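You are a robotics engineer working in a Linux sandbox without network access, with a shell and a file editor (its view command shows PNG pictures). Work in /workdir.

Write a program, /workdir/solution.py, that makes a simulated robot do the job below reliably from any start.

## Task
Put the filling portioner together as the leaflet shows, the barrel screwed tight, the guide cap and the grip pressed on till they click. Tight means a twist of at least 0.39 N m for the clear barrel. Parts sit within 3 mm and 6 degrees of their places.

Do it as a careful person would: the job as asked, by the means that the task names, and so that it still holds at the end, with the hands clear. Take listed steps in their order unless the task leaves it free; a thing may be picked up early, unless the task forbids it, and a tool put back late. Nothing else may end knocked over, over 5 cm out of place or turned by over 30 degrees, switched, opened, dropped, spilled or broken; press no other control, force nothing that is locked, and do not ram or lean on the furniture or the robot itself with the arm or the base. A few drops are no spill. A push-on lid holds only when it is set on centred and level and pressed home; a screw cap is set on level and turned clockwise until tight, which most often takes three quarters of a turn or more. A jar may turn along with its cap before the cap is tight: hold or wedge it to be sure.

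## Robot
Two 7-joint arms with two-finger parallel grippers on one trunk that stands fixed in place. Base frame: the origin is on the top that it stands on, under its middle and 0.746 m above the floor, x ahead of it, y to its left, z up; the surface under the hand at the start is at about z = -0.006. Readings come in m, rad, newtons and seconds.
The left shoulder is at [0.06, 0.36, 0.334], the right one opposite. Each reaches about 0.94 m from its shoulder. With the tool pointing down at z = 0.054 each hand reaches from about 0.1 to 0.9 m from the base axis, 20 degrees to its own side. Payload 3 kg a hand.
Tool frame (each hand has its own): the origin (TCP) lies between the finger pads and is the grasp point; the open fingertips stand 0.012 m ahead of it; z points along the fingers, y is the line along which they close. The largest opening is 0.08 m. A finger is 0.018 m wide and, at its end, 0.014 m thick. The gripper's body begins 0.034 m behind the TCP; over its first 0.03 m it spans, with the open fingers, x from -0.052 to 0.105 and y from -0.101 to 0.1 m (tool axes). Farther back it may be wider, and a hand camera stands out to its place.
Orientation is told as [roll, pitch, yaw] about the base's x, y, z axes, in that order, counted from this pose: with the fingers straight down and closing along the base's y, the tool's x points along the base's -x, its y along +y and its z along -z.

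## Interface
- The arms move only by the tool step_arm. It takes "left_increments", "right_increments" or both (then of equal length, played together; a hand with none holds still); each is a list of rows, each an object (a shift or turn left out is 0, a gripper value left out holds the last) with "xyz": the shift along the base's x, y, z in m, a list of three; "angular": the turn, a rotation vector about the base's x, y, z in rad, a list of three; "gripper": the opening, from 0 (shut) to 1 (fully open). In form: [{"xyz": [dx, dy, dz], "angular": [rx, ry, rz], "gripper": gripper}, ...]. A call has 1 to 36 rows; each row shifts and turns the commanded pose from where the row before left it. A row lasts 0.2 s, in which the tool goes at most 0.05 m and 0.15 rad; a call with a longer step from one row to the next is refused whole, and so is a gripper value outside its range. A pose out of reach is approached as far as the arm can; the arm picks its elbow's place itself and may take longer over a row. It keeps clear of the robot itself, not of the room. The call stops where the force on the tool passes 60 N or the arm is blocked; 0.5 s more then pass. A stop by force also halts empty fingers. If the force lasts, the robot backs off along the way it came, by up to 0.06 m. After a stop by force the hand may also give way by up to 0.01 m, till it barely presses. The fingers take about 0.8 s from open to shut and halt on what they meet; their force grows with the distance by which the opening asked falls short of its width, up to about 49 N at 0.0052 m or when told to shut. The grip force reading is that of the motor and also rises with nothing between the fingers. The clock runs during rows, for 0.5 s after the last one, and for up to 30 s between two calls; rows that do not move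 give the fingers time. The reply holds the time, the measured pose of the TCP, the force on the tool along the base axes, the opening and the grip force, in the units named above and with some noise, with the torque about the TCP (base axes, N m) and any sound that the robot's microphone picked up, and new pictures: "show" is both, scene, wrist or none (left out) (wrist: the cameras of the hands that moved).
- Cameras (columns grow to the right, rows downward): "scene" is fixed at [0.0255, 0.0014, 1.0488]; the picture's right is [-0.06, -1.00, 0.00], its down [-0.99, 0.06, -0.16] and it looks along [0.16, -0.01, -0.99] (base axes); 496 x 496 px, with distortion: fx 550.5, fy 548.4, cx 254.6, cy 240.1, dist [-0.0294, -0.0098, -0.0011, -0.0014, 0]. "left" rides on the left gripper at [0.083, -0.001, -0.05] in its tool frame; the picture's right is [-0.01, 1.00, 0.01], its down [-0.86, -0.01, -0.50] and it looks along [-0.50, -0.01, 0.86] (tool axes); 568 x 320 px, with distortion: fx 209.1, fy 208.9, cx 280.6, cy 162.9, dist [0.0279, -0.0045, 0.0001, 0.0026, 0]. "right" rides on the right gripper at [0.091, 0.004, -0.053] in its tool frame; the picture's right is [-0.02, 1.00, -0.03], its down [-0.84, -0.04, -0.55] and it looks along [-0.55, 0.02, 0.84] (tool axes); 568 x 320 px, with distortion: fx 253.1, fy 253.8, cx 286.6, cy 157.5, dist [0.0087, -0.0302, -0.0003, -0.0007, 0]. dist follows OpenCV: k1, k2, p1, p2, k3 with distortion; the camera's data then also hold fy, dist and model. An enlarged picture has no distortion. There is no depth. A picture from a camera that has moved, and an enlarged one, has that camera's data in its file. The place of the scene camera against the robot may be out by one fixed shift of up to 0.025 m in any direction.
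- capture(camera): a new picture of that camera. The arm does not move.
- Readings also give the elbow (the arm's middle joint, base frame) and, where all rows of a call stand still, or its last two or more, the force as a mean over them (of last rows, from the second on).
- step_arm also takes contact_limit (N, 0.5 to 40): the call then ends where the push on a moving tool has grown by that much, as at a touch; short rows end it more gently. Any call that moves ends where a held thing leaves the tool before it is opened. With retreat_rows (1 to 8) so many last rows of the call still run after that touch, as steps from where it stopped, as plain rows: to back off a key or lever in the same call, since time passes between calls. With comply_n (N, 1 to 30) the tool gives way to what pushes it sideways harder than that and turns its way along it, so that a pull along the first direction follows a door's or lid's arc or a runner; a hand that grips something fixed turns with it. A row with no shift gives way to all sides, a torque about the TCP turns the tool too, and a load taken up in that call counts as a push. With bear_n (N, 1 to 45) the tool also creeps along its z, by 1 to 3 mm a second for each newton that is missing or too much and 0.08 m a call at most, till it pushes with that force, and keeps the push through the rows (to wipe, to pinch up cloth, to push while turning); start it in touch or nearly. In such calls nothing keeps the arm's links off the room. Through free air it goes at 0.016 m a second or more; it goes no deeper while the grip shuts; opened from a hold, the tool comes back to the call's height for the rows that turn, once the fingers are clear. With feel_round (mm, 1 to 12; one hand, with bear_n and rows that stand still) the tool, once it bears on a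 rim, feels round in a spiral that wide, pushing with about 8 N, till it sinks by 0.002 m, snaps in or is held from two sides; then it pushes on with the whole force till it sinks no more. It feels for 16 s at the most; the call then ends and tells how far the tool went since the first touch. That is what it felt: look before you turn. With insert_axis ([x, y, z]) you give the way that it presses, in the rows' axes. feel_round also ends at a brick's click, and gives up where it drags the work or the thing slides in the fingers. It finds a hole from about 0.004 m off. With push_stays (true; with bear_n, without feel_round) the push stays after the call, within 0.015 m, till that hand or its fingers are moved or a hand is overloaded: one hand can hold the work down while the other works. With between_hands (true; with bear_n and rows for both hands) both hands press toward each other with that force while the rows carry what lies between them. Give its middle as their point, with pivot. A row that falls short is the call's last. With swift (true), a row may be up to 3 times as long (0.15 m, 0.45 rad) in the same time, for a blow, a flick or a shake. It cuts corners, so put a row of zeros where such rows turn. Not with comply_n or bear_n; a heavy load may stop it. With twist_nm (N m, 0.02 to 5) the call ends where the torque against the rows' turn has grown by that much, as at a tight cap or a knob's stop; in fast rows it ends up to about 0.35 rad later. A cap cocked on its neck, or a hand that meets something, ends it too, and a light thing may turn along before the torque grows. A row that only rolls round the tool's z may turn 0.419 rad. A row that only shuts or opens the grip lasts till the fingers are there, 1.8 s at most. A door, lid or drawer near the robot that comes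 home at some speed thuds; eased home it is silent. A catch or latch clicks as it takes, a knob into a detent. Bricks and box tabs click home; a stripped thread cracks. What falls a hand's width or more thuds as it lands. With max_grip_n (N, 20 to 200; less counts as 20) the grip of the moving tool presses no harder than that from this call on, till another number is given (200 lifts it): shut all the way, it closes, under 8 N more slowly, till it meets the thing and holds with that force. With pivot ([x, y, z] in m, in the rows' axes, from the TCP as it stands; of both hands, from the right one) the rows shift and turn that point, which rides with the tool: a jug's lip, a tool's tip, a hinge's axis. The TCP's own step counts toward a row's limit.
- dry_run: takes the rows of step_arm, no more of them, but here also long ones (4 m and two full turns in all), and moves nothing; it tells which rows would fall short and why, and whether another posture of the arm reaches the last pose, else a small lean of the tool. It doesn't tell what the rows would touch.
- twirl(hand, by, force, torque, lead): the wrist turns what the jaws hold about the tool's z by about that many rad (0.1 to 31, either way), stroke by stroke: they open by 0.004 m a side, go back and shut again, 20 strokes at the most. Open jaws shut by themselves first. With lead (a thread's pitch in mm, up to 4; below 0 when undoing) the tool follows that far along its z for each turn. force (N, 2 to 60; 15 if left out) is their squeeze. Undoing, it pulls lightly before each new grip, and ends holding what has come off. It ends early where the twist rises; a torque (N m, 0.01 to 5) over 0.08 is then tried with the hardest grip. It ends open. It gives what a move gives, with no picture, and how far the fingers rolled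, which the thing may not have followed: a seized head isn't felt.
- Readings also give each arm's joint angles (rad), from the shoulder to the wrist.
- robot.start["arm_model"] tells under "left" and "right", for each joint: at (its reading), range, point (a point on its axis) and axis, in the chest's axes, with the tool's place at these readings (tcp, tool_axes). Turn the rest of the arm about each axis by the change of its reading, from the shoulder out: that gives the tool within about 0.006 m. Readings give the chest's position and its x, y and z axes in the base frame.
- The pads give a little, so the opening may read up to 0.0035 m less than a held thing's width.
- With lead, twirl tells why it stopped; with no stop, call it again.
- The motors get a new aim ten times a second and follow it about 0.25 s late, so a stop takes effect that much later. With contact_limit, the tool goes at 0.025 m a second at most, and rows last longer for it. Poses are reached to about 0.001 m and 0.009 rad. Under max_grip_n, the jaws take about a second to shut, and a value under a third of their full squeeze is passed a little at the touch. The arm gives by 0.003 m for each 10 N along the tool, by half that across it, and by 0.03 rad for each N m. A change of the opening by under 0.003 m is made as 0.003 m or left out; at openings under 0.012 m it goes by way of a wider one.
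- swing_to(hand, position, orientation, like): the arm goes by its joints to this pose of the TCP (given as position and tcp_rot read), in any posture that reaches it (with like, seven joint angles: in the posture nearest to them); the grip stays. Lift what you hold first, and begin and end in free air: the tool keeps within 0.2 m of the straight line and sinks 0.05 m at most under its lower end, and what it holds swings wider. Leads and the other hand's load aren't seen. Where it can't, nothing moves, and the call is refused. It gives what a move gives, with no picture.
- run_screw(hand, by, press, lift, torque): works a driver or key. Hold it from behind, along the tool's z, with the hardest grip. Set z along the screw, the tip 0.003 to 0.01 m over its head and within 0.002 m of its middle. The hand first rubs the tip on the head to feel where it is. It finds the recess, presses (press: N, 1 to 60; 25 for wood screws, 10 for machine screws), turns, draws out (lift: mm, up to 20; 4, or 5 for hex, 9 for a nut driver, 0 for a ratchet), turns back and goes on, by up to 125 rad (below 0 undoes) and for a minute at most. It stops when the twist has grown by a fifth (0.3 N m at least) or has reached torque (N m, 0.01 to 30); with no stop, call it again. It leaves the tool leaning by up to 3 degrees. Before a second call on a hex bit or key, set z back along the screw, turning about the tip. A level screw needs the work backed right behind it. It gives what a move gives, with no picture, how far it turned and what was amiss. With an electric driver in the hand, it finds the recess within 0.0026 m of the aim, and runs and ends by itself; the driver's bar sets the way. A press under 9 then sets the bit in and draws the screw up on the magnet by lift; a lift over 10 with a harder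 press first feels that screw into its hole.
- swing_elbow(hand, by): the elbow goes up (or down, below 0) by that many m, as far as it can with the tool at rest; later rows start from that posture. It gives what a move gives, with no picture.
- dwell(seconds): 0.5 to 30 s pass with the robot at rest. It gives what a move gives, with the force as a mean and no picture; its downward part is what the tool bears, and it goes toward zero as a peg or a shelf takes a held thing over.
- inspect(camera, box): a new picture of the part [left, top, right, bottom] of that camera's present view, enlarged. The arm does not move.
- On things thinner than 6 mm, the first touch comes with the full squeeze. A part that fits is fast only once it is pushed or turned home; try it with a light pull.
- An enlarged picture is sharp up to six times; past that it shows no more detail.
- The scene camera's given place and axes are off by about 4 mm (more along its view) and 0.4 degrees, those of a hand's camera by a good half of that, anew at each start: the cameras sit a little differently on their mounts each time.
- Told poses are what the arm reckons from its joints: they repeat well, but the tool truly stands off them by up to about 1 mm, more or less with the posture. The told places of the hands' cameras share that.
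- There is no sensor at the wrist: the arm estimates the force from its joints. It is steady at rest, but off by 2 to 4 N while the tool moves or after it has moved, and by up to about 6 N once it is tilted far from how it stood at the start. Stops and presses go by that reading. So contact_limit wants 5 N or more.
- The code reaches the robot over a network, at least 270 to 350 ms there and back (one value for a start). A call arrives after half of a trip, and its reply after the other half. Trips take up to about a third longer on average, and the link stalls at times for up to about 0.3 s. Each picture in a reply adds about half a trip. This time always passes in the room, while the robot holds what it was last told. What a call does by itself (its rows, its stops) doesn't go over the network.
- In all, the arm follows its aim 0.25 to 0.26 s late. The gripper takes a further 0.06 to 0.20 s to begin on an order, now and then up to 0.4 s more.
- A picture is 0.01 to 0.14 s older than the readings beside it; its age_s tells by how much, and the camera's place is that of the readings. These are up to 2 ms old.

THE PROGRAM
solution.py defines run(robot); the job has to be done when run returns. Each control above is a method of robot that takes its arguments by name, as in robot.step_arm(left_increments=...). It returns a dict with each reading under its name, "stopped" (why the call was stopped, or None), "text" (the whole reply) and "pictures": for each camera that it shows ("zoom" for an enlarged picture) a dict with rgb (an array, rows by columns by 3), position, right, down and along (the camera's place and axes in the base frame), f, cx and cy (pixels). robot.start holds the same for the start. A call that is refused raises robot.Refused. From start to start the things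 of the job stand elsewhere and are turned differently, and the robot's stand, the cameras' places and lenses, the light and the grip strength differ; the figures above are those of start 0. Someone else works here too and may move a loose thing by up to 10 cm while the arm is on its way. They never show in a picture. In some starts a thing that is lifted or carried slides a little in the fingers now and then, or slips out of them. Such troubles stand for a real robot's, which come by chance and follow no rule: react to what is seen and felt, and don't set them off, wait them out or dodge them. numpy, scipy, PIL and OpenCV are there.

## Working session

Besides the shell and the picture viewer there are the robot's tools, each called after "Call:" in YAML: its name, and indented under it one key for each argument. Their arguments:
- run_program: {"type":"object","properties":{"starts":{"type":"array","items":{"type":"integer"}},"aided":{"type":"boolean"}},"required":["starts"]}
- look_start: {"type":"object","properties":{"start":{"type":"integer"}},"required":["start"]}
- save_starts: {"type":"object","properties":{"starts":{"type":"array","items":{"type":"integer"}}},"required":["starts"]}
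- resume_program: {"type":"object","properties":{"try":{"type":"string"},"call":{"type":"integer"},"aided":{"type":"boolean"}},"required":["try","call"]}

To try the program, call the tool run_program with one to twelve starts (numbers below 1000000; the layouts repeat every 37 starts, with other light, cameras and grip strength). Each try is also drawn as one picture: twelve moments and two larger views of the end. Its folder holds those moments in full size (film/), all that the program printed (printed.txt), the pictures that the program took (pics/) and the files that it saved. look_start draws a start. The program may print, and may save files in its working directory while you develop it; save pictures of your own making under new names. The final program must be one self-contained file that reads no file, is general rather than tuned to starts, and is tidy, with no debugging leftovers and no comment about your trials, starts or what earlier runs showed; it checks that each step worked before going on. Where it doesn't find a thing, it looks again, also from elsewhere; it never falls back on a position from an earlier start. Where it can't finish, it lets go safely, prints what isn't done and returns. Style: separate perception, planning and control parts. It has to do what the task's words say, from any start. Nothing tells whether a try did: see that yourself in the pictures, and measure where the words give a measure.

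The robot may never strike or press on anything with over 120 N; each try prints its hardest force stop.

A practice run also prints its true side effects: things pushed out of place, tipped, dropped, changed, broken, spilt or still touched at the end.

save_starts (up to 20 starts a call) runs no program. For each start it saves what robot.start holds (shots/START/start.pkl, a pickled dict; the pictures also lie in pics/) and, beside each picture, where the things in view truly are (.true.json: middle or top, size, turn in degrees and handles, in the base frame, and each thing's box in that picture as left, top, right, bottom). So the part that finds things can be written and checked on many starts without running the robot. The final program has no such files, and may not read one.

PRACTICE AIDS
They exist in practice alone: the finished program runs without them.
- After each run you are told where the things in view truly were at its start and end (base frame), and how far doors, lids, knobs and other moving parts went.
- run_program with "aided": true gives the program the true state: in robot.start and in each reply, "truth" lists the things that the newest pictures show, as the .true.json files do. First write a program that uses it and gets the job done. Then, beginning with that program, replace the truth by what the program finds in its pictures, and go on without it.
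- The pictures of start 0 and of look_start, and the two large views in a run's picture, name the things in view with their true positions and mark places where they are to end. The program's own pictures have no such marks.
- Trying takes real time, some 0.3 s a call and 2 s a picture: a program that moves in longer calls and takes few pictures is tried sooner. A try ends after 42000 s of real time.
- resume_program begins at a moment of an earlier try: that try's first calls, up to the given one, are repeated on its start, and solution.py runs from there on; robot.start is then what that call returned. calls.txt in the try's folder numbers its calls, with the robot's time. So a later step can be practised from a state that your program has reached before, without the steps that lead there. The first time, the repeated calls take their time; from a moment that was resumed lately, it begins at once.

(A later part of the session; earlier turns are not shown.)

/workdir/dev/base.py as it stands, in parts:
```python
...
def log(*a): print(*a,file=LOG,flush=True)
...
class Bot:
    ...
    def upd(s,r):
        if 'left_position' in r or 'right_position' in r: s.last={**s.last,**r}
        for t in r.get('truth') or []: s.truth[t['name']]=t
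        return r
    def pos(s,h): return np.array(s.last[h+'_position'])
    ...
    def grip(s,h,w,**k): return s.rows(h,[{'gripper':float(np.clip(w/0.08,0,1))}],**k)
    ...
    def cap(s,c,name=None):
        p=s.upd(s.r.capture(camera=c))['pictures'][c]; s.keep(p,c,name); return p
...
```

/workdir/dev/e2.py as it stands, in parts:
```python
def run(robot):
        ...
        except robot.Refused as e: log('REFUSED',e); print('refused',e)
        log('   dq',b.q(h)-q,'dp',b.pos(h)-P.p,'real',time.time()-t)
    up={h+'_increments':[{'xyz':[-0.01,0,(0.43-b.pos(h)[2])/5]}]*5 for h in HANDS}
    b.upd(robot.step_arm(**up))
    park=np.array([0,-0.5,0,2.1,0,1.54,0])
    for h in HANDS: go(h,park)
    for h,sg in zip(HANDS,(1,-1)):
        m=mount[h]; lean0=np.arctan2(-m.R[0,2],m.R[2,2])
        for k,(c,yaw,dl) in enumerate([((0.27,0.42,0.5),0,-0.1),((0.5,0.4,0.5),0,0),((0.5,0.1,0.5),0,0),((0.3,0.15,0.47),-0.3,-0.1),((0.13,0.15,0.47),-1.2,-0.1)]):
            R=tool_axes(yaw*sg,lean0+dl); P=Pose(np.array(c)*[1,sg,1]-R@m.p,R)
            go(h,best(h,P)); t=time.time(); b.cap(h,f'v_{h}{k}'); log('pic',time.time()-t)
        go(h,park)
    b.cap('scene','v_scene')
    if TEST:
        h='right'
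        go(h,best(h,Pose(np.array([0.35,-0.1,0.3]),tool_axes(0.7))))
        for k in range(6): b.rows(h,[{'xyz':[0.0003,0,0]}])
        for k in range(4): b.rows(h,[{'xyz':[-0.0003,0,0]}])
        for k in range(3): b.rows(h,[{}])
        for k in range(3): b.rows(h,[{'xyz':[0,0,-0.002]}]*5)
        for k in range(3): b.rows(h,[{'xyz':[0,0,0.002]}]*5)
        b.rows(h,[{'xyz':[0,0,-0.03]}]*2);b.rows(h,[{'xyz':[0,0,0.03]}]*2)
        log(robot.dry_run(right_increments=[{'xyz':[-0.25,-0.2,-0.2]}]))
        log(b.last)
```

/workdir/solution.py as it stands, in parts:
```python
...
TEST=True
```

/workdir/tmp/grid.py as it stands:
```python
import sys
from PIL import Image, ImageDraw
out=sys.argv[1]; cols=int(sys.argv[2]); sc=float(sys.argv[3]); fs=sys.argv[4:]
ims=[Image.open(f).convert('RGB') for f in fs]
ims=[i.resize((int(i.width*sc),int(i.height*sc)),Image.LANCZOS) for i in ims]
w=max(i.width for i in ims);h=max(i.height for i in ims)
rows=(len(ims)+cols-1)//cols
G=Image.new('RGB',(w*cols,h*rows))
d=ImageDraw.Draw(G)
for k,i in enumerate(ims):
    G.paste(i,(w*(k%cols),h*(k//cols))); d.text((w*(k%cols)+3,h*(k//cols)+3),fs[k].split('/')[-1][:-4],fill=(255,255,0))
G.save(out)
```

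```bash
cd /workdir; R=runs/006_start34; sed -e 's/\["[a-z]* joints allow[^"]*"//' -e "s/'head pan[^']*'//" $R/log.txt | cut -c1-260 | head -62; python3 tmp/grid.py tmp/a.png 3 1 $R/v_[lr]*.png
```

```text
swing t 4.5 [0.4565 0.359  0.5149] [0.0, -0.003, 0.0] F [0.8, -1.0, 0.0] T [0.17, 0.05, 0.02] gap 0.0801 0.1 q [0.003, -0.499, 0.0, 2.1, -0.002, 1.536, 0.002] None []
   dq [ 0.003  0.001  0.     0.    -0.002 -0.004  0.002] dp [ 0.001  -0.0009 -0.0005] real 1.156942367553711
swing t 6.6 [ 0.4558 -0.3601  0.5154] [0.0, 0.002, -0.004] F [-1.4, -0.7, -1.1] T [0.06, -0.11, 0.03] gap 0.0801 0.2 q [0.002, -0.497, -0.002, 2.098, 0.0, 1.543, 0.003] None []
   dq [ 0.002  0.003 -0.002 -0.002  0.     0.003  0.003] dp [ 0.0003  0.0001 -0.    ] real 0.7914226055145264
swing t 8.1 [0.3252 0.4213 0.4116] [-0.001, 0.47, 0.002] F [1.6, -0.6, -0.6] T [0.19, 0.16, 0.23] gap 0.0801 0.1 q [-0.161, -0.59, -0.003, 2.389, -0.077, 1.806, -0.162] None []
   dq [ 0.0062 -0.0017 -0.0026  0.0002  0.0016 -0.0023  0.0057] dp [ 0.0004 -0.001  -0.0003] real 0.886237621307373
pic 0.5753178596496582
swing t 11.6 [0.5455 0.4023 0.4067] [0.003, 0.574, 0.002] F [1.6, 0.1, 1.2] T [-0.03, -0.06, 0.27] gap 0.0801 0.0 q [-0.112, 0.162, 0.047, 1.632, -0.047, 1.92, -0.065] None []
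   dq [-0.0932 -0.0015  0.1017  0.0024 -0.0129 -0.0007  0.0127] dp [-0.0002 -0.0001 -0.0002] real 1.2197041511535645
pic 0.8856279850006104
swing t 14.6 [0.5462 0.1032 0.4068] [0.0, 0.569, 0.003] F [0.7, -0.7, 0.1] T [0.01, 0.02, 0.16] gap 0.0801 0.0 q [0.358, 0.335, 0.045, 1.398, 0.215, 1.93, 0.429] None []
   dq [-0.0277 -0.0032  0.0325  0.0034 -0.0081 -0.0071  0.0067] dp [ 0.0005  0.0008 -0.0001] real 1.0799407958984375
pic 0.677579402923584
swing t 18.2 [0.3532 0.1358 0.3821] [0.003, 0.473, -0.293] F [0.6, -1.1, 0.0] T [0.01, 0.0, 0.15] gap 0.0801 0.1 q [0.546, -0.284, 0.03, 2.208, 0.133, 1.674, 0.262] None []
   dq [-0.0315  0.      0.0288 -0.0007  0.0063  0.0001 -0.0003] dp [ 0.0002 -0.0002  0.0002] real 1.2944166660308838
pic 0.860527515411377
swing t 20.8 [0.1527 0.0996 0.3821] [-0.002, 0.475, -1.203] F [1.0, 0.0, -0.1] T [0.11, -0.15, 0.24] gap 0.0801 0.0 q [1.21, -0.56, 0.009, 2.442, 0.014, 1.735, 0.014] None []
   dq [-0.0135  0.0032  0.0097 -0.0034  0.0038  0.0021 -0.0083] dp [ 0.0007 -0.0002  0.0002] real 0.9310228824615479
pic 0.6161506175994873
swing t 24.3 [0.456  0.3601 0.5153] [0.0, 0.0, -0.002] F [1.8, -0.5, -0.5] T [-0.02, 0.09, 0.04] gap 0.0801 0.1 q [0.002, -0.497, -0.002, 2.098, -0.002, 1.541, -0.002] None []
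   dq [ 0.002  0.003 -0.002 -0.002 -0.002  0.001 -0.002] dp [ 0.0005  0.0002 -0.0001] real 1.403409719467163
swing t 25.8 [ 0.3245 -0.4229  0.4058] [-0.002, 0.515, 0.0] F [1.4, 2.7, 1.7] T [-0.2, -0.1, -0.03] gap 0.0801 0.1 q [-0.143, -0.559, -0.016, 2.384, -0.091, 1.826, -0.155] None []
   dq [ 0.0079 -0.0024 -0.0064  0.0019 -0.0055 -0.      0.0027] dp [-0.0005 -0.0006 -0.0004] real 0.9567990303039551
pic 0.6541435718536377
swing t 28.6 [ 0.5351 -0.4039  0.4058] [-0.004, 0.616, -0.004] F [2.0, 0.6, 1.1] T [-0.04, -0.02, 0.15] gap 0.0801 0.1 q [-0.101, 0.161, 0.035, 1.642, -0.049, 1.955, -0.068] stopped (right hand): the force on the tool passed its limit at 60 N (the readings are
   dq [-0.0144 -0.0329  0.0135  0.0345 -0.0045  0.     -0.0003] dp [-0.0103 -0.0016  0.0046] real 1.206207036972046
pic 0.604468822479248
swing t 30.3 [ 0.5345 -0.4024  0.4066] [-0.003, 0.619, -0.014] F [2.1, 0.4, 2.4] T [0.0, -0.07, 0.16] gap 0.0801 0.1 q [-0.101, 0.161, 0.033, 1.639, -0.042, 1.96, -0.056] stopped (right hand): the arm was blocked (hand on something outside); the commanded pose
   dq [-0.4829 -0.2078  0.0222  0.2697 -0.2805 -0.0119 -0.4783] dp [-0.0109 -0.3001  0.0054] real 0.6215429306030273
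pic 0.8966777324676514
swing t 32.9 [ 0.3523 -0.1355  0.3766] [0.002, 0.519, 0.3] F [0.7, 0.7, 0.4] T [0.0, -0.08, -0.12] gap 0.0801 0.0 q [0.531, -0.251, 0.04, 2.194, 0.143, 1.702, 0.25] None ['the right wrist leant on something, up to 14 N', , 'hardest press of base, trunk or arm 
   dq [-0.018   0.0007  0.0173  0.0003  0.0045  0.0031 -0.0023] dp [-0.0009  0.0005  0.0004] real 0.960216760635376
pic 0.5924811363220215
swing t 35.5 [ 0.1517 -0.099   0.3762] [0.004, 0.515, 1.208] F [1.5, 1.6, 0.7] T [0.02, -0.02, -0.15] gap 0.0801 0.0 q [1.216, -0.529, 0.007, 2.436, 0.012, 1.749, 0.014] None [, 'hardest press of base, trunk or arm so far: 47 N', 'stops so far: 2, the hardest 
   dq [-0.0084 -0.0016  0.0089  0.0009  0.0014 -0.0008 -0.0083] dp [-0.0004  0.0006 -0.    ] real 1.00791597366333
pic 0.8561794757843018
swing t 39.0 [ 0.4551 -0.3607  0.5157] [0.0, -0.005, -0.003] F [1.1, 1.4, 0.3] T [-0.03, -0.1, -0.14] gap 0.0801 0.0 q [0.002, -0.503, -0.002, 2.101, -0.002, 1.538, 0.003] None [, 'hardest press of base, trunk or arm so far: 47 N', 'stops so far: 2, the hardes
   dq [ 0.002 -0.003 -0.002  0.001 -0.002 -0.002  0.003] dp [-0.0004 -0.0005  0.0003] real 1.3218474388122559
swing t 41.7 [ 0.3504 -0.1     0.3001] [-0.004, 0.002, 0.696] F [2.2, 1.1, 1.8] T [-0.07, 0.04, 0.13] gap 0.0801 0.1 q [0.71, -0.447, 0.021, 2.613, 0.007, 0.977, 0.028] None [, 'hardest press of base, trunk or arm so far: 47 N', 'stops so far: 2, the hardest a
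   dq [-0.0236  0.0003  0.0232 -0.0025  0.0082  0.0035 -0.0043] dp [0.0004 0.     0.0001] real 0.9469845294952393
rows1 t 42.7 [ 0.3502 -0.0999  0.2997] [-0.002, 0.002, 0.695] F [1.7, 0.7, 2.1] T [0.03, -0.05, 0.11] gap 0.0801 0.1 q [0.71, -0.445, 0.019, 2.615, 0.009, 0.976, 0.028] None , , 'hardest press of base, trunk or arm so far: 47 N', 'stops so far: 2, the hardest 
rows1 t 43.7 [ 0.3502 -0.0999  0.2997] [-0.002, 0.002, 0.695] F [1.6, 0.5, 2.2] T [0.03, -0.04, 0.11] gap 0.0801 0.1 q [0.71, -0.445, 0.019, 2.615, 0.009, 0.976, 0.028] None , , 'hardest press of base, trunk or arm so far: 47 N', 'stops so far: 2, the hardest 
rows1 t 44.7 [ 0.3514 -0.1     0.2996] [-0.002, 0.002, 0.697] F [1.3, 0.4, 2.0] T [0.03, 0.03, 0.11] gap 0.0801 0.1 q [0.71, -0.443, 0.019, 2.613, 0.009, 0.974, 0.026] None , , 'hardest press of base, trunk or arm so far: 47 N', 'stops so far: 2, the hardest a
rows1 t 45.7 [ 0.3513 -0.0999  0.2997] [-0.002, 0.002, 0.697] F [1.2, 0.3, 2.0] T [0.05, 0.01, 0.11] gap 0.0801 0.0 q [0.71, -0.443, 0.019, 2.613, 0.009, 0.974, 0.026] None , , 'hardest press of base, trunk or arm so far: 47 N', 'stops so far: 2, the hardest a
rows1 t 46.8 [ 0.3513 -0.0999  0.2996] [-0.002, 0.002, 0.697] F [1.2, 0.3, 1.9] T [0.03, 0.0, 0.12] gap 0.0801 0.1 q [0.71, -0.443, 0.019, 2.613, 0.009, 0.974, 0.026] None , , 'hardest press of base, trunk or arm so far: 47 N', 'stops so far: 2, the hardest at
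rows1 t 47.8 [ 0.3513 -0.0999  0.2996] [-0.002, 0.002, 0.697] F [1.2, 0.2, 1.9] T [0.03, 0.01, 0.11] gap 0.0801 0.1 q [0.71, -0.443, 0.019, 2.613, 0.009, 0.974, 0.026] None , , 'hardest press of base, trunk or arm so far: 47 N', 'stops so far: 2, the hardest a
rows1 t 48.8 [ 0.3513 -0.0999  0.2996] [-0.002, 0.002, 0.695] F [1.2, 0.2, 2.0] T [0.04, 0.0, 0.11] gap 0.0801 0.1 q [0.71, -0.443, 0.019, 2.613, 0.009, 0.974, 0.026] None , , 'hardest press of base, trunk or arm so far: 47 N', 'stops so far: 2, the hardest at
rows1 t 49.8 [ 0.3513 -0.0999  0.2996] [-0.002, 0.002, 0.695] F [1.2, 0.2, 2.0] T [0.05, 0.0, 0.11] gap 0.0801 0.1 q [0.71, -0.443, 0.019, 2.613, 0.009, 0.974, 0.026] None , , 'hardest press of base, trunk or arm so far: 47 N', 'stops so far: 2, the hardest at
rows1 t 50.8 [ 0.3513 -0.0999  0.2996] [-0.002, 0.002, 0.695] F [1.1, 0.2, 2.0] T [0.02, -0.01, 0.11] gap 0.0801 0.1 q [0.71, -0.443, 0.019, 2.613, 0.009, 0.974, 0.026] None , , 'hardest press of base, trunk or arm so far: 47 N', 'stops so far: 2, the hardest 
rows1 t 51.8 [ 0.3513 -0.0999  0.2996] [-0.002, 0.002, 0.695] F [1.1, 0.4, 2.0] T [0.03, 0.0, 0.09] gap 0.0801 0.1 q [0.71, -0.443, 0.019, 2.613, 0.009, 0.974, 0.026] None , , 'hardest press of base, trunk or arm so far: 47 N', 'stops so far: 2, the hardest at
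rows1 t 52.8 [ 0.3513 -0.0999  0.2996] [-0.002, 0.002, 0.696] F [1.1, 0.4, 2.1] T [0.03, 0.01, 0.11] gap 0.0801 0.0 q [0.71, -0.443, 0.019, 2.613, 0.009, 0.974, 0.026] None , , 'hardest press of base, trunk or arm so far: 47 N', 'stops so far: 2, the hardest a
rows1 t 53.8 [ 0.3513 -0.0999  0.2996] [-0.002, 0.002, 0.695] F [1.2, 0.3, 1.9] T [0.03, 0.0, 0.12] gap 0.0801 0.1 q [0.71, -0.443, 0.019, 2.613, 0.009, 0.974, 0.026] None , , 'hardest press of base, trunk or arm so far: 47 N', 'stops so far: 2, the hardest at
rows1 t 54.8 [ 0.3513 -0.0999  0.2996] [-0.002, 0.002, 0.696] F [1.1, 0.3, 2.0] T [0.03, -0.01, 0.09] gap 0.0801 0.1 q [0.71, -0.443, 0.019, 2.613, 0.009, 0.974, 0.026] None , , 'hardest press of base, trunk or arm so far: 47 N', 'stops so far: 2, the hardest 
rows5 t 56.6 [ 0.3501 -0.1001  0.2902] [-0.002, 0.002, 0.695] F [-0.6, 1.9, 1.0] T [-0.08, -0.15, 0.06] gap 0.0801 0.2 q [0.71, -0.433, 0.021, 2.63, 0.009, 0.948, 0.028] None , , 'hardest press of base, trunk or arm so far: 47 N', 'stops so far: 2, the hardest
rows5 t 58.4 [ 0.3506 -0.0999  0.2799] [-0.002, 0.002, 0.695] F [2.8, 1.6, 0.8] T [-0.07, 0.29, 0.05] gap 0.0801 0.0 q [0.709, -0.415, 0.023, 2.644, 0.01, 0.916, 0.028] None , , 'hardest press of base, trunk or arm so far: 47 N', 'stops so far: 2, the hardest 
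rows5 t 60.2 [ 0.3503 -0.1     0.2697] [-0.002, 0.002, 0.696] F [1.2, 0.9, 2.5] T [-0.05, -0.02, -0.01] gap 0.0801 0.1 q [0.709, -0.4, 0.023, 2.658, 0.01, 0.885, 0.028] None , , 'hardest press of base, trunk or arm so far: 47 N', 'stops so far: 2, the hardest 
rows5 t 62.0 [ 0.3504 -0.0999  0.2801] [-0.002, 0.002, 0.696] F [0.4, 0.8, -1.8] T [-0.1, -0.16, -0.17] gap 0.0801 0.1 q [0.707, -0.415, 0.024, 2.644, 0.01, 0.915, 0.026] None , , 'hardest press of base, trunk or arm so far: 47 N', 'stops so far: 2, the hardes
rows5 t 63.8 [ 0.3501 -0.1002  0.2899] [-0.002, 0.002, 0.696] F [0.9, 1.1, 0.2] T [0.0, 0.01, -0.12] gap 0.0801 0.1 q [0.707, -0.433, 0.024, 2.63, 0.01, 0.946, 0.026] None , , 'hardest press of base, trunk or arm so far: 47 N', 'stops so far: 2, the hardest at
rows5 t 65.6 [ 0.3512 -0.0999  0.2998] [-0.001, 0.002, 0.695] F [0.5, 0.7, -1.2] T [0.01, 0.03, -0.15] gap 0.0801 0.0 q [0.705, -0.445, 0.024, 2.613, 0.01, 0.976, 0.024] None , , 'hardest press of base, trunk or arm so far: 47 N', 'stops so far: 2, the hardest
rows2 t 66.8 [ 0.3505 -0.1004  0.24  ] [-0.002, 0.004, 0.696] F [0.8, 0.4, 2.0] T [0.01, -0.01, -0.07] gap 0.0801 0.0 q [0.7, -0.342, 0.031, 2.695, 0.014, 0.792, 0.024] None , , 'hardest press of base, trunk or arm so far: 47 N', 'stops so far: 2, the hardest 
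rows2 t 68.0 [ 0.3508 -0.1001  0.3009] [-0.002, 0.0, 0.695] F [0.9, -0.4, 1.4] T [0.07, -0.01, -0.11] gap 0.0801 0.1 q [0.695, -0.449, 0.033, 2.613, 0.016, 0.976, 0.021] None , , 'hardest press of base, trunk or arm so far: 47 N', 'stops so far: 2, the hardest
{'stopped': None, 'text': 'right hand would fall short: row 1 (row 1: joint 2, 4 at its end (1 is at the shoulder); short by 0.202 m and 0.0 rad; no clear posture reaches the last pose from here)', 'right hand would fall short': 'row 1 (row 1: joint 2, 4 at it
```

View /workdir/tmp/a.png

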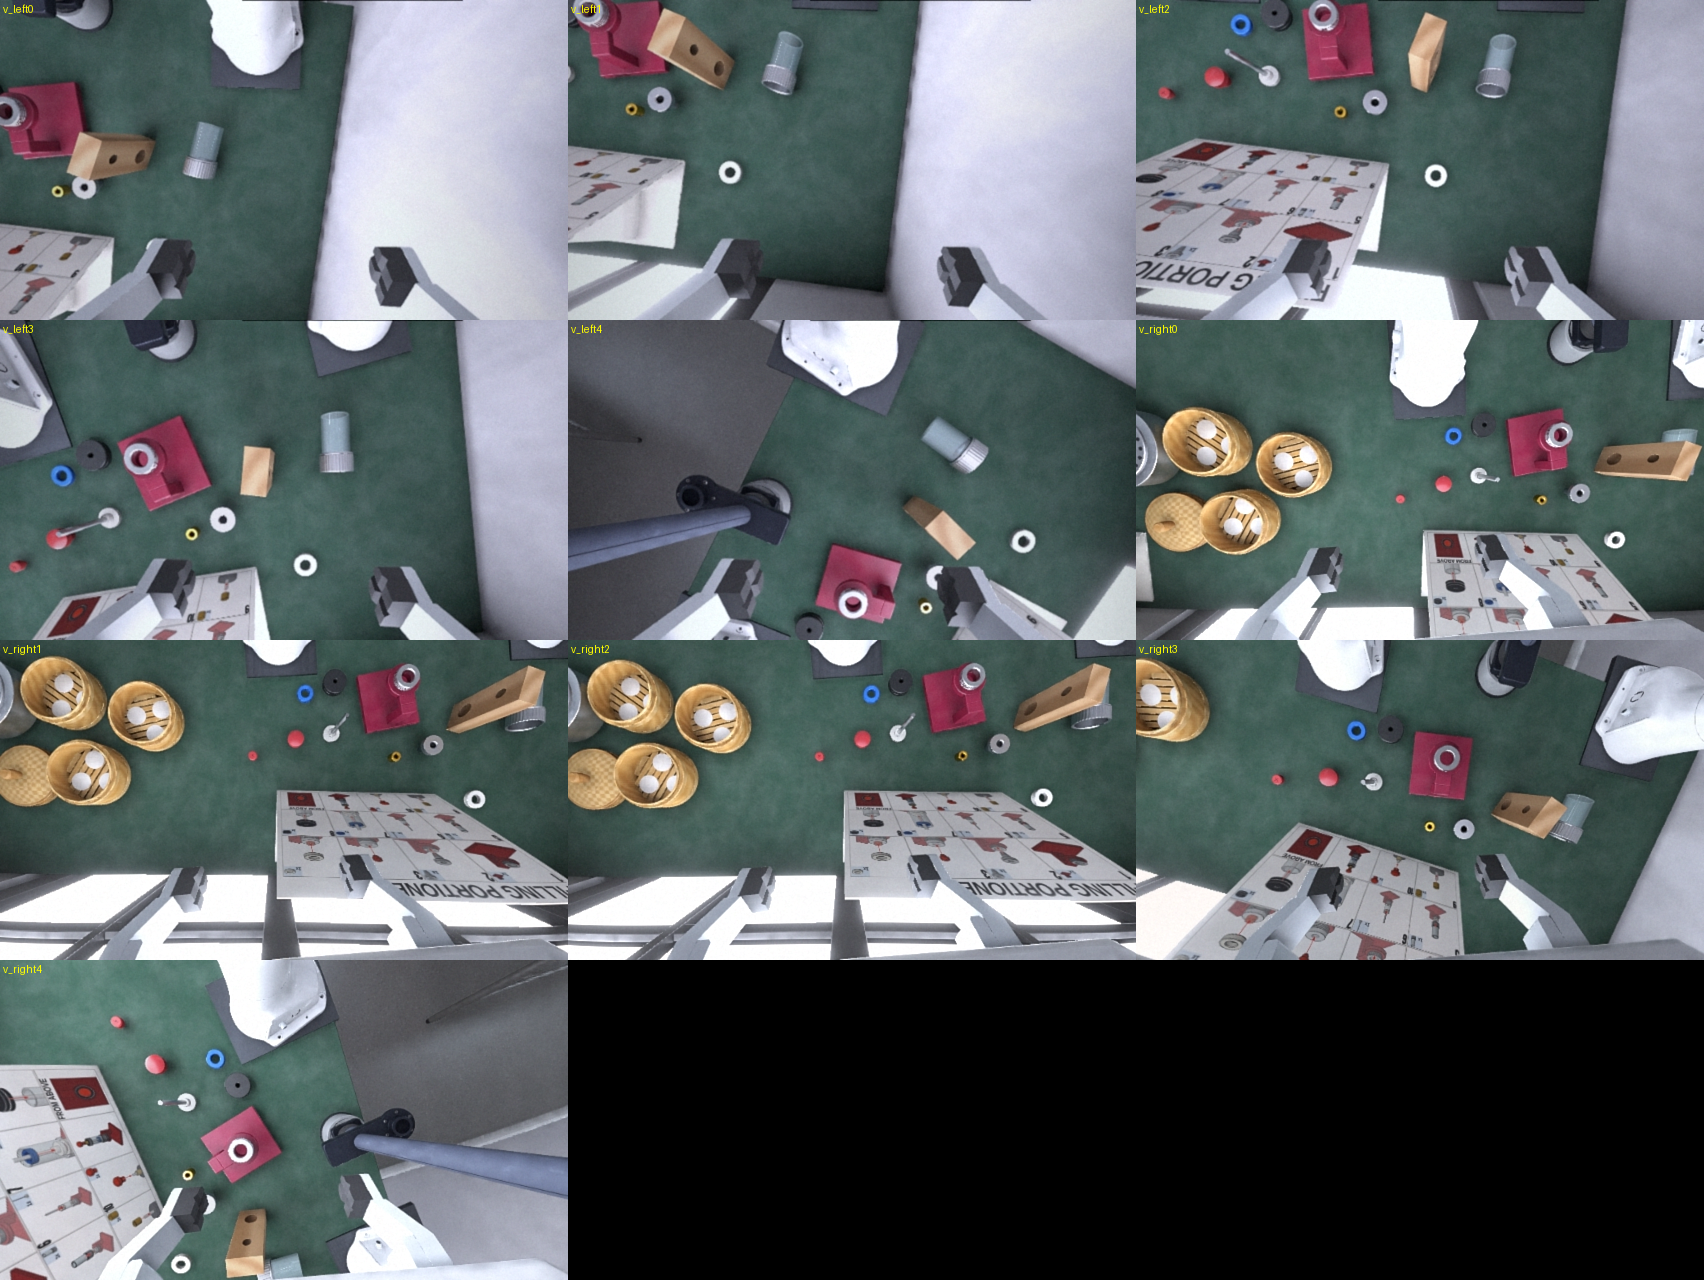

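```bash
cd /workdir && tail -1 runs/006_start34/log.txt | cut -c1-100; python3 - <<'E'
import re
s=open('/workdir/runs/006_start34/log.txt').read()
i=s.rfind("{'stopped'")
print(re.findall(r"'([a-zA-Z_ ,]+)': ",s[i:])[:400:1].__class__(dict.fromkeys(re.findall(r"['\"]([a-zA-Z_ ,']+)['\"]: ",s[i:]))))
E
python3 - <<'E'
s=open('/workdir/dev/e2.py').read()
s=s.replace("[((0.27,0.42,0.5),0,-0.1),((0.5,0.4,0.5),0,0),((0.5,0.1,0.5),0,0),((0.3,0.15,0.47),-0.3,-0.1),((0.13,0.15,0.47),-1.2,-0.1)]",
"[((0.27,0.38,0.5),0,-0.1),((0.13,0.15,0.47),-1.2,-0.1),((0.3,0.12,0.47),-0.3,-0.1),((0.55,0.08,0.48),-3.14,0),((0.55,0.33,0.48),-3.0,0)]")
s=s.replace("    if TEST:","    import json; json.dump(b.truth,open('truth.json','w'))\n    if TEST:")
s=s[:s.index("        for k in range(6): b.rows")]+'''        P0=np.array([0.35,-0.1,0.3]); rng=np.random.default_rng(0)
        cmd=P0.copy()
        for k in range(6):
            tgt=P0+np.r_[rng.uniform(-0.002,0.002,2),0]
            aim=tgt.copy()
            for it in range(4):
                d=aim-cmd; cmd=aim.copy(); w=np.array([0.004,0.004,0.004]) if k%2 else np.array([0,0,0.008])
                b.upd(robot.step_arm(right_increments=[{'xyz':(w+d).tolist()},{}]+[{'xyz':(-w/2).tolist()}]*2))
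                e=tgt-b.pos(h); log('dither',k,it,e*1000,b.last['right_tcp_rot']); aim+=e
'''
open('/workdir/dev/e2.py','w').write(s)
E
(cat src/00_head.py src/40_kin.py dev/base.py dev/e2.py; echo TEST=True) > solution.py
```

```text
{'stopped': None, 'text': "t: 68.0\nleft_position: [0.4561, 0.3601, 0.5156]\nleft_tcp_rot: [0.0, 0.0
['stopped', 'text', ", 't", 'left_position', 'left_tcp_rot', 'left_ft_force', 'left_torque', 'left_finger_gap', 'left_gripper_force', 'left_joint angles', 'left_elbow', 'right_position', 'right_tcp_rot', 'right_ft_force', 'right_torque', 'right_finger_gap', 'right_gripper_force', 'right_joint angles', 'right_elbow', 'chest position', 'chest axes', 'head pan, tilt', 'truth', 'name', "portioner stand', 'centre", 'size', 'yaw', 'tilt', 'foot_top_z', "steel nozzle', 'centre", "red valve', 'centre", "white seal ring', 'centre", "piston', 'centre", "blue piston ring', 'centre", "brass portion sleeve', 'centre", "clear barrel', 'centre", "black guide cap', 'centre", "red piston grip', 'centre", "drying block', 'centre", "portioner leaflet', 'centre", 'pictures', 'arm_model', 'left', 'at', 'range', 'point', 'axis', 'slides', 'tcp', 'tool_axes', 'right', "left joints allow a turn about the tool's z of", "right joints allow a turn about the tool's z of", "', 'hardest press of base, trunk or arm so far", ", 'stops so far", "', 'left_mean force", 'right_mean force']
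```

Call:
run_program:
  starts: [0,1,2,3,4,5,6,7,8,9,10,11]
  aided: true

```text
start 0: the program ran to its end; ended at 89 s after 51 calls; force stops 0; side effects: none; picture: runs/007_start0/film.png
truly, at the start (base frame, m): portioner stand middle [0.351, -0.046, 0.034], turned -12.0 degrees; steel nozzle middle [0.237, -0.358, 0.013], turned -72.0 degrees; red valve middle [0.226, 0.075, 0.003], turned 90.0 degrees; white seal ring middle [0.433, 0.275, -0.001], turned -25.0 degrees; piston middle [0.12, 0.012, 0.045], turned -110.0 degrees; blue piston ring middle [0.12, -0.162, -0.002], turned -35.0 degrees; brass portion sleeve middle [0.18, -0.273, 0.003], turned 68.0 degrees; clear barrel middle [0.159, 0.137, 0.021], turned -98.0 degrees; black guide cap middle [0.302, -0.206, 0.002], turned -129.0 degrees; red piston grip middle [0.341, 0.344, 0.009], turned -40.0 degrees; portioner leaflet middle [0.583, 0.05, 0.13], turned -92.0 degrees; drying block middle [0.33, 0.179, 0.061], turned 59.0 degrees
truly, at the end (base frame, m): portioner stand middle [0.351, -0.046, 0.034], turned -12.0 degrees; steel nozzle middle [0.237, -0.358, 0.013], turned -72.0 degrees; red valve middle [0.226, 0.075, 0.003], turned 90.0 degrees; white seal ring middle [0.433, 0.275, -0.001], turned -25.0 degrees; piston middle [0.12, 0.012, 0.045], turned -110.0 degrees; blue piston ring middle [0.12, -0.162, -0.002], turned -35.0 degrees; brass portion sleeve middle [0.18, -0.273, 0.003], turned 68.0 degrees; clear barrel middle [0.159, 0.137, 0.021], turned -98.0 degrees; black guide cap middle [0.302, -0.206, 0.002], turned -129.0 degrees; red piston grip middle [0.341, 0.344, 0.009], turned -40.0 degrees; portioner leaflet middle [0.583, 0.05, 0.13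], turned -92.0 degrees; drying block middle [0.33, 0.179, 0.061], turned 59.0 degrees

start 1: the program ran to its end; ended at 94 s after 51 calls; force stops 0; side effects: none; picture: runs/007_start1/film.png
truly, at the start (base frame, m): portioner stand middle [0.294, 0.098, 0.04], turned -83.0 degrees; steel nozzle middle [0.362, -0.207, 0.018], turned -153.0 degrees; red valve middle [0.383, -0.149, 0.008], turned -4.0 degrees; white seal ring middle [0.263, 0.494, 0.004], turned -118.0 degrees; piston middle [0.441, 0.112, 0.051], turned 45.0 degrees; blue piston ring middle [0.198, -0.038, 0.004], turned -23.0 degrees; brass portion sleeve middle [0.318, -0.066, 0.008], turned -134.0 degrees; clear barrel middle [0.406, 0.244, 0.026], turned -32.0 degrees; black guide cap middle [0.464, -0.207, 0.007], turned -24.0 degrees; red piston grip middle [0.283, 0.428, 0.015], turned 138.0 degrees; portioner leaflet middle [0.592, 0.097, 0.127], turned -85.0 degrees; small bamboo basket middle [0.499, -0.581, 0.025], turned -94.0 degrees
truly, at the end (base frame, m): portioner stand middle [0.294, 0.098, 0.04], turned -83.0 degrees; steel nozzle middle [0.362, -0.207, 0.018], turned -153.0 degrees; red valve middle [0.383, -0.149, 0.008], turned -4.0 degrees; white seal ring middle [0.263, 0.494, 0.004], turned -118.0 degrees; piston middle [0.441, 0.112, 0.051], turned 45.0 degrees; blue piston ring middle [0.198, -0.038, 0.004], turned -23.0 degrees; brass portion sleeve middle [0.318, -0.066, 0.008], turned -134.0 degrees; clear barrel middle [0.406, 0.244, 0.026], turned -32.0 degrees; black guide cap middle [0.464, -0.207, 0.007], turned -24.0 degrees; red piston grip middle [0.283, 0.428, 0.015], turned 138.0 degrees; portioner leaflet middle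 [0.592, 0.097, 0.127], turned -85.0 degrees

start 2: the program ran to its end; ended at 89 s after 51 calls; force stops 0; side effects: none; picture: runs/007_start2/film.png
truly, at the start (base frame, m): portioner stand middle [0.318, 0.143, 0.037], turned -77.0 degrees; steel nozzle middle [0.348, -0.15, 0.013], turned -61.0 degrees; red valve middle [0.347, 0.28, 0.002], turned 52.0 degrees; white seal ring middle [0.314, 0.511, -0.002], turned 28.0 degrees; piston middle [0.336, -0.024, 0.049], turned -111.0 degrees; blue piston ring middle [0.437, -0.214, -0.002], turned -137.0 degrees; brass portion sleeve middle [0.244, -0.195, 0.002], turned -168.0 degrees; clear barrel middle [0.442, 0.196, 0.023], turned -79.0 degrees; black guide cap middle [0.265, -0.058, 0.001], turned -120.0 degrees; red piston grip middle [0.212, 0.23, 0.01], turned 106.0 degrees; portioner leaflet middle [0.629, 0.145, 0.119], turned -88.0 degrees; drying block middle [0.283, 0.339, 0.011], turned -97.0 degrees
truly, at the end (base frame, m): portioner stand middle [0.318, 0.143, 0.037], turned -77.0 degrees; steel nozzle middle [0.348, -0.15, 0.013], turned -61.0 degrees; red valve middle [0.347, 0.28, 0.002], turned 52.0 degrees; white seal ring middle [0.314, 0.511, -0.002], turned 28.0 degrees; piston middle [0.336, -0.024, 0.049], turned -111.0 degrees; blue piston ring middle [0.437, -0.214, -0.002], turned -137.0 degrees; brass portion sleeve middle [0.244, -0.195, 0.002], turned -168.0 degrees; clear barrel middle [0.442, 0.196, 0.023], turned -79.0 degrees; black guide cap middle [0.265, -0.058, 0.001], turned -120.0 degrees; red piston grip middle [0.212, 0.23, 0.01], turned 106.0 degrees; portioner leaflet middle [0.629, 0.145, 0.119], turned -88.0 degrees

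start 3: the program ran to its end; ended at 87 s after 51 calls; force stops 0; side effects: none; picture: runs/007_start3/film.png
truly, at the start (base frame, m): portioner stand middle [0.137, -0.034, 0.036], turned -171.0 degrees; steel nozzle middle [0.462, -0.235, 0.012], turned -155.0 degrees; red valve middle [0.425, -0.082, 0.001], turned 120.0 degrees; white seal ring middle [0.373, -0.033, -0.004], turned -110.0 degrees; piston middle [0.285, -0.017, 0.048], turned 174.0 degrees; blue piston ring middle [0.232, -0.256, -0.004], turned 61.0 degrees; brass portion sleeve middle [0.328, 0.184, 0.001], turned -164.0 degrees; clear barrel middle [0.344, 0.288, 0.021], turned -94.0 degrees; black guide cap middle [0.319, -0.11, 0.0], turned 134.0 degrees; red piston grip middle [0.143, 0.164, 0.008], turned -38.0 degrees; portioner leaflet middle [0.561, 0.047, 0.133], turned -89.0 degrees
truly, at the end (base frame, m): portioner stand middle [0.137, -0.034, 0.036], turned -171.0 degrees; steel nozzle middle [0.462, -0.235, 0.012], turned -155.0 degrees; red valve middle [0.425, -0.082, 0.001], turned 120.0 degrees; white seal ring middle [0.373, -0.033, -0.004], turned -110.0 degrees; piston middle [0.285, -0.017, 0.048], turned 174.0 degrees; brass portion sleeve middle [0.328, 0.184, 0.001], turned -164.0 degrees; clear barrel middle [0.344, 0.288, 0.021], turned -94.0 degrees; black guide cap middle [0.319, -0.11, 0.0], turned 134.0 degrees; red piston grip middle [0.143, 0.164, 0.008], turned -38.0 degrees; portioner leaflet middle [0.561, 0.047, 0.133], turned -89.0 degrees

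start 4: the program ran to its end; ended at 89 s after 51 calls; force stops 0; side effects: none; picture: runs/007_start4/film.png
truly, at the start (base frame, m): portioner stand middle [0.345, -0.077, 0.041], turned 96.0 degrees; steel nozzle middle [0.292, -0.264, 0.019], turned -122.0 degrees; red valve middle [0.335, 0.155, 0.009], turned -154.0 degrees; white seal ring middle [0.393, 0.482, 0.004], turned 159.0 degrees; piston middle [0.446, -0.188, 0.052], turned -80.0 degrees; blue piston ring middle [0.083, 0.076, 0.004], turned -112.0 degrees; brass portion sleeve middle [0.465, -0.282, 0.009], turned -76.0 degrees; clear barrel middle [0.282, 0.423, 0.027], turned -14.0 degrees; black guide cap middle [0.233, 0.158, 0.008], turned -78.0 degrees; red piston grip middle [0.37, 0.326, 0.016], turned -90.0 degrees; portioner leaflet middle [0.592, 0.105, 0.138], turned -84.0 degrees
truly, at the end (base frame, m): portioner stand middle [0.345, -0.077, 0.041], turned 96.0 degrees; steel nozzle middle [0.292, -0.264, 0.019], turned -122.0 degrees; red valve middle [0.335, 0.155, 0.009], turned -154.0 degrees; white seal ring middle [0.393, 0.482, 0.004], turned 159.0 degrees; piston middle [0.446, -0.188, 0.052], turned -80.0 degrees; blue piston ring middle [0.083, 0.076, 0.004], turned -112.0 degrees; brass portion sleeve middle [0.465, -0.282, 0.009], turned -76.0 degrees; clear barrel middle [0.282, 0.423, 0.027], turned -14.0 degrees; black guide cap middle [0.233, 0.158, 0.008], turned -78.0 degrees; red piston grip middle [0.37, 0.326, 0.016], turned -90.0 degrees; portioner leaflet middle [0.592, 0.105, 0.138], turned -84.0 degrees; small bamboo basket middle [0.322, -0.448, 0.024], turned -37.0 degrees

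start 5: the program ran to its end; ended at 92 s after 51 calls; force stops 0; side effects: none; picture: runs/007_start5/film.png
truly, at the start (base frame, m): portioner stand middle [0.211, 0.011, 0.04], turned 89.0 degrees; steel nozzle middle [0.334, 0.394, 0.017], turned -30.0 degrees; red valve middle [0.195, -0.257, 0.006], turned -79.0 degrees; white seal ring middle [0.413, -0.094, 0.001], turned 55.0 degrees; piston middle [0.281, -0.177, 0.051], turned 61.0 degrees; blue piston ring middle [0.118, -0.143, 0.001], turned 3.0 degrees; brass portion sleeve middle [0.174, 0.194, 0.006], turned 134.0 degrees; clear barrel middle [0.436, 0.206, 0.025], turned 2.0 degrees; black guide cap middle [0.205, -0.169, 0.005], turned 100.0 degrees; red piston grip middle [0.388, -0.196, 0.013], turned -63.0 degrees; portioner leaflet middle [0.607, 0.029, 0.123], turned -91.0 degrees; small bamboo basket middle [0.499, -0.621, 0.023], turned -63.0 degrees; woven basket lid middle [0.498, -0.811, 0.024], turned -93.0 degrees
truly, at the end (base frame, m): portioner stand middle [0.211, 0.011, 0.04], turned 89.0 degrees; steel nozzle middle [0.334, 0.394, 0.017], turned -30.0 degrees; white seal ring middle [0.413, -0.094, 0.001], turned 55.0 degrees; piston middle [0.281, -0.177, 0.051], turned 61.0 degrees; blue piston ring middle [0.118, -0.143, 0.001], turned 3.0 degrees; brass portion sleeve middle [0.174, 0.194, 0.006], turned 134.0 degrees; clear barrel middle [0.436, 0.206, 0.025], turned 2.0 degrees; red piston grip middle [0.388, -0.196, 0.013], turned -63.0 degrees; portioner leaflet middle [0.607, 0.029, 0.123], turned -91.0 degrees

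start 6: the program ran to its end; ended at 96 s after 51 calls; force stops 0; side effects: none; picture: runs/007_start6/film.png
truly, at the start (base frame, m): portioner stand middle [0.332, 0.499, 0.034], turned -76.0 degrees; steel nozzle middle [0.46, 0.455, 0.012], turned 57.0 degrees; red valve middle [0.457, 0.385, 0.002], turned 107.0 degrees; white seal ring middle [0.523, 0.953, -0.002], turned -131.0 degrees; piston middle [0.492, 0.349, 0.045], turned -114.0 degrees; blue piston ring middle [0.103, 0.484, -0.002], turned 140.0 degrees; brass portion sleeve middle [0.29, 0.213, 0.002], turned 154.0 degrees; clear barrel middle [0.47, 0.557, 0.02], turned 82.0 degrees; black guide cap middle [0.379, 0.287, 0.001], turned -87.0 degrees; red piston grip middle [0.196, 0.605, 0.009], turned -77.0 degrees; drying block middle [0.353, 0.739, 0.01], turned -100.0 degrees; small bamboo basket middle [0.485, -0.207, 0.017], turned -40.0 degrees; small bamboo basket middle [0.23, -0.058, 0.017], turned -93.0 degrees
truly, at the end (base frame, m): portioner stand middle [0.332, 0.499, 0.034], turned -76.0 degrees; steel nozzle middle [0.46, 0.455, 0.012], turned 57.0 degrees; red valve middle [0.457, 0.385, 0.002], turned 107.0 degrees; white seal ring middle [0.523, 0.953, -0.002], turned -131.0 degrees; piston middle [0.492, 0.349, 0.045], turned -114.0 degrees; blue piston ring middle [0.103, 0.484, -0.002], turned 140.0 degrees; brass portion sleeve middle [0.29, 0.213, 0.002], turned 154.0 degrees; clear barrel middle [0.47, 0.557, 0.02], turned 82.0 degrees; black guide cap middle [0.379, 0.287, 0.001], turned -87.0 degrees; red piston grip middle [0.196, 0.605, 0.009], turned -77.0 degrees; small bamboo basket middle [0.23, -0.058, 0.017], turned -93.0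 degrees; small bamboo basket middle [0.313, -0.258, 0.017], turned -67.0 degrees; small bamboo basket middle [0.485, -0.207, 0.017], turned -40.0 degrees; woven basket lid middle [0.439, -0.408, 0.021], turned -95.0 degrees

start 7: the program ran to its end; ended at 93 s after 51 calls; force stops 0; side effects: none; picture: runs/007_start7/film.png
truly, at the start (base frame, m): portioner stand middle [0.218, 0.143, 0.045], turned 9.0 degrees; steel nozzle middle [0.318, 0.328, 0.02], turned 180.0 degrees; red valve middle [0.328, -0.03, 0.009], turned -22.0 degrees; white seal ring middle [0.164, 0.508, 0.005], turned -22.0 degrees; piston middle [0.264, -0.306, 0.057], turned -128.0 degrees; blue piston ring middle [0.261, -0.07, 0.004], turned 106.0 degrees; brass portion sleeve middle [0.39, 0.198, 0.009], turned 168.0 degrees; clear barrel middle [0.371, 0.416, 0.03], turned -27.0 degrees; black guide cap middle [0.434, 0.013, 0.008], turned 77.0 degrees; red piston grip middle [0.072, 0.071, 0.017], turned -113.0 degrees; portioner leaflet middle [0.58, 0.134, 0.142], turned -82.0 degrees
truly, at the end (base frame, m): portioner stand middle [0.218, 0.143, 0.045], turned 9.0 degrees; steel nozzle middle [0.318, 0.328, 0.02], turned 180.0 degrees; red valve middle [0.328, -0.03, 0.009], turned -22.0 degrees; white seal ring middle [0.164, 0.508, 0.005], turned -22.0 degrees; blue piston ring middle [0.261, -0.07, 0.004], turned 106.0 degrees; brass portion sleeve middle [0.39, 0.198, 0.009], turned 168.0 degrees; clear barrel middle [0.371, 0.416, 0.03], turned -27.0 degrees; black guide cap middle [0.434, 0.013, 0.008], turned 77.0 degrees; red piston grip middle [0.072, 0.071, 0.017], turned -113.0 degrees; portioner leaflet middle [0.58, 0.134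, 0.142], turned -82.0 degrees; small bamboo basket middle [0.355, -0.44, 0.025], turned -59.0 degrees

start 8: the program ran to its end; ended at 88 s after 51 calls; force stops 0; side effects: none; picture: runs/007_start8/film.png
truly, at the start (base frame, m): portioner stand middle [0.265, -0.091, 0.039], turned -83.0 degrees; white seal ring middle [0.286, 0.369, -0.001], turned 96.0 degrees; piston middle [0.247, -0.361, 0.051], turned -155.0 degrees; blue piston ring middle [0.06, -0.514, -0.001], turned -96.0 degrees; brass portion sleeve middle [0.268, -0.28, 0.004], turned -164.0 degrees; clear barrel middle [0.336, 0.215, 0.024], turned -7.0 degrees; black guide cap middle [0.399, -0.039, 0.002], turned -100.0 degrees; portioner leaflet middle [0.589, 0.019, 0.126], turned -87.0 degrees; small bamboo basket middle [0.306, -0.635, 0.019], turned -95.0 degrees
truly, at the end (base frame, m): portioner stand middle [0.265, -0.091, 0.039], turned -83.0 degrees; steel nozzle middle [0.175, 0.256, 0.015], turned -92.0 degrees; red valve middle [0.306, 0.097, 0.004], turned -174.0 degrees; white seal ring middle [0.286, 0.369, -0.001], turned 96.0 degrees; piston middle [0.247, -0.361, 0.051], turned -155.0 degrees; blue piston ring middle [0.06, -0.514, -0.001], turned -96.0 degrees; brass portion sleeve middle [0.268, -0.28, 0.004], turned -164.0 degrees; clear barrel middle [0.336, 0.215, 0.024], turned -7.0 degrees; black guide cap middle [0.399, -0.039, 0.002], turned -100.0 degrees; portioner leaflet middle [0.589, 0.019, 0.126], turned -87.0 degrees

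start 9: the program ran to its end; ended at 88 s after 51 calls; force stops 0; side effects: none; picture: runs/007_start9/film.png
truly, at the start (base frame, m): portioner stand middle [0.328, -0.03, 0.036], turned 102.0 degrees; steel nozzle middle [0.313, -0.234, 0.015], turned 177.0 degrees; red valve middle [0.25, -0.173, 0.005], turned 143.0 degrees; white seal ring middle [0.434, 0.257, 0.001], turned 157.0 degrees; piston middle [0.441, -0.213, 0.047], turned 59.0 degrees; blue piston ring middle [0.193, -0.442, 0.001], turned 9.0 degrees; brass portion sleeve middle [0.462, 0.105, 0.005], turned 173.0 degrees; clear barrel middle [0.225, 0.131, 0.023], turned 151.0 degrees; black guide cap middle [0.449, -0.05, 0.005], turned -108.0 degrees; portioner leaflet middle [0.628, 0.088, 0.138], turned -84.0 degrees; small bamboo basket middle [0.562, -0.59, 0.023], turned 0.0 degrees; small bamboo basket middle [0.383, -0.55, 0.023], turned 21.0 degrees
truly, at the end (base frame, m): portioner stand middle [0.328, -0.03, 0.036], turned 102.0 degrees; steel nozzle middle [0.313, -0.234, 0.015], turned 177.0 degrees; red valve middle [0.25, -0.173, 0.005], turned 143.0 degrees; white seal ring middle [0.434, 0.257, 0.001], turned 157.0 degrees; piston middle [0.441, -0.213, 0.047], turned 59.0 degrees; blue piston ring middle [0.193, -0.442, 0.001], turned 9.0 degrees; brass portion sleeve middle [0.462, 0.105, 0.005], turned 173.0 degrees; clear barrel middle [0.225, 0.131, 0.023], turned 151.0 degrees; black guide cap middle [0.449, -0.05, 0.005], turned -108.0 degrees; red piston grip middle [0.18, 0.287, 0.012], turned -65.0 degrees; portioner leaflet middle [0.628, 0.088, 0.138], turned -84.0 degrees

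start 10: the program ran to its end; ended at 92 s after 51 calls; force stops 0; side effects: none; picture: runs/007_start10/film.png
truly, at the start (base frame, m): portioner stand middle [0.331, 0.037, 0.037], turned -158.0 degrees; steel nozzle middle [0.365, 0.216, 0.015], turned 2.0 degrees; red valve middle [0.461, 0.201, 0.004], turned 28.0 degrees; white seal ring middle [0.126, 0.213, 0.0], turned -107.0 degrees; piston middle [0.161, -0.165, 0.048], turned 80.0 degrees; blue piston ring middle [0.123, -0.074, 0.0], turned 145.0 degrees; brass portion sleeve middle [0.143, 0.116, 0.004], turned 5.0 degrees; clear barrel middle [0.399, 0.417, 0.023], turned -110.0 degrees; black guide cap middle [0.568, -0.082, 0.003], turned -69.0 degrees; red piston grip middle [0.325, -0.134, 0.011], turned 170.0 degrees; portioner leaflet middle [0.612, 0.189, 0.122], turned -84.0 degrees
truly, at the end (base frame, m): portioner stand middle [0.331, 0.037, 0.037], turned -158.0 degrees; steel nozzle middle [0.365, 0.216, 0.015], turned 2.0 degrees; red valve middle [0.461, 0.201, 0.004], turned 28.0 degrees; white seal ring middle [0.126, 0.213, 0.0], turned -107.0 degrees; piston middle [0.161, -0.165, 0.048], turned 80.0 degrees; blue piston ring middle [0.123, -0.074, 0.0], turned 145.0 degrees; brass portion sleeve middle [0.143, 0.116, 0.004], turned 5.0 degrees; clear barrel middle [0.399, 0.417, 0.023], turned -110.0 degrees; black guide cap middle [0.568, -0.082, 0.003], turned -69.0 degrees; red piston grip middle [0.325, -0.134, 0.011], turned 170.0 degrees; small bamboo basket middle [0.353, -0.403, 0.022], turned -4.0 degrees; portioner leaflet middle [0.612, 0.189, 0.122], turned -84.0 degrees

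start 11: the program ran to its end; ended at 91 s after 51 calls; force stops 0; side effects: none; picture: runs/007_start11/film.png
truly, at the start (base frame, m): portioner stand middle [0.179, -0.179, 0.036], turned 99.0 degrees; steel nozzle middle [0.3, 0.1, 0.015], turned -51.0 degrees; red valve middle [0.472, 0.174, 0.005], turned -82.0 degrees; white seal ring middle [0.448, 0.258, 0.001], turned -114.0 degrees; piston middle [0.267, 0.025, 0.047], turned -121.0 degrees; blue piston ring middle [0.389, -0.015, 0.001], turned 21.0 degrees; brass portion sleeve middle [0.366, -0.109, 0.005], turned -60.0 degrees; clear barrel middle [0.267, 0.364, 0.023], turned 167.0 degrees; black guide cap middle [0.404, -0.186, 0.004], turned 68.0 degrees; red piston grip middle [0.334, -0.226, 0.011], turned -7.0 degrees; portioner leaflet middle [0.628, -0.005, 0.126], turned -94.0 degrees; drying block middle [0.294, 0.207, 0.012], turned -94.0 degrees
truly, at the end (base frame, m): portioner stand middle [0.179, -0.179, 0.036], turned 99.0 degrees; steel nozzle middle [0.3, 0.1, 0.015], turned -51.0 degrees; red valve middle [0.472, 0.174, 0.005], turned -82.0 degrees; white seal ring middle [0.448, 0.258, 0.001], turned -114.0 degrees; piston middle [0.267, 0.025, 0.047], turned -121.0 degrees; blue piston ring middle [0.389, -0.015, 0.001], turned 21.0 degrees; brass portion sleeve middle [0.366, -0.109, 0.005], turned -60.0 degrees; clear barrel middle [0.267, 0.364, 0.023], turned 167.0 degrees; black guide cap middle [0.404, -0.186, 0.004], turned 68.0 degrees; red piston grip middle [0.334, -0.226, 0.011], turned -7.0 degrees; portioner leaflet middle [0.628, -0.005, 0.126], turned -94.0 degrees; drying block middle [0.294, 0.207, 0.012], turned -94.0 degrees
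```

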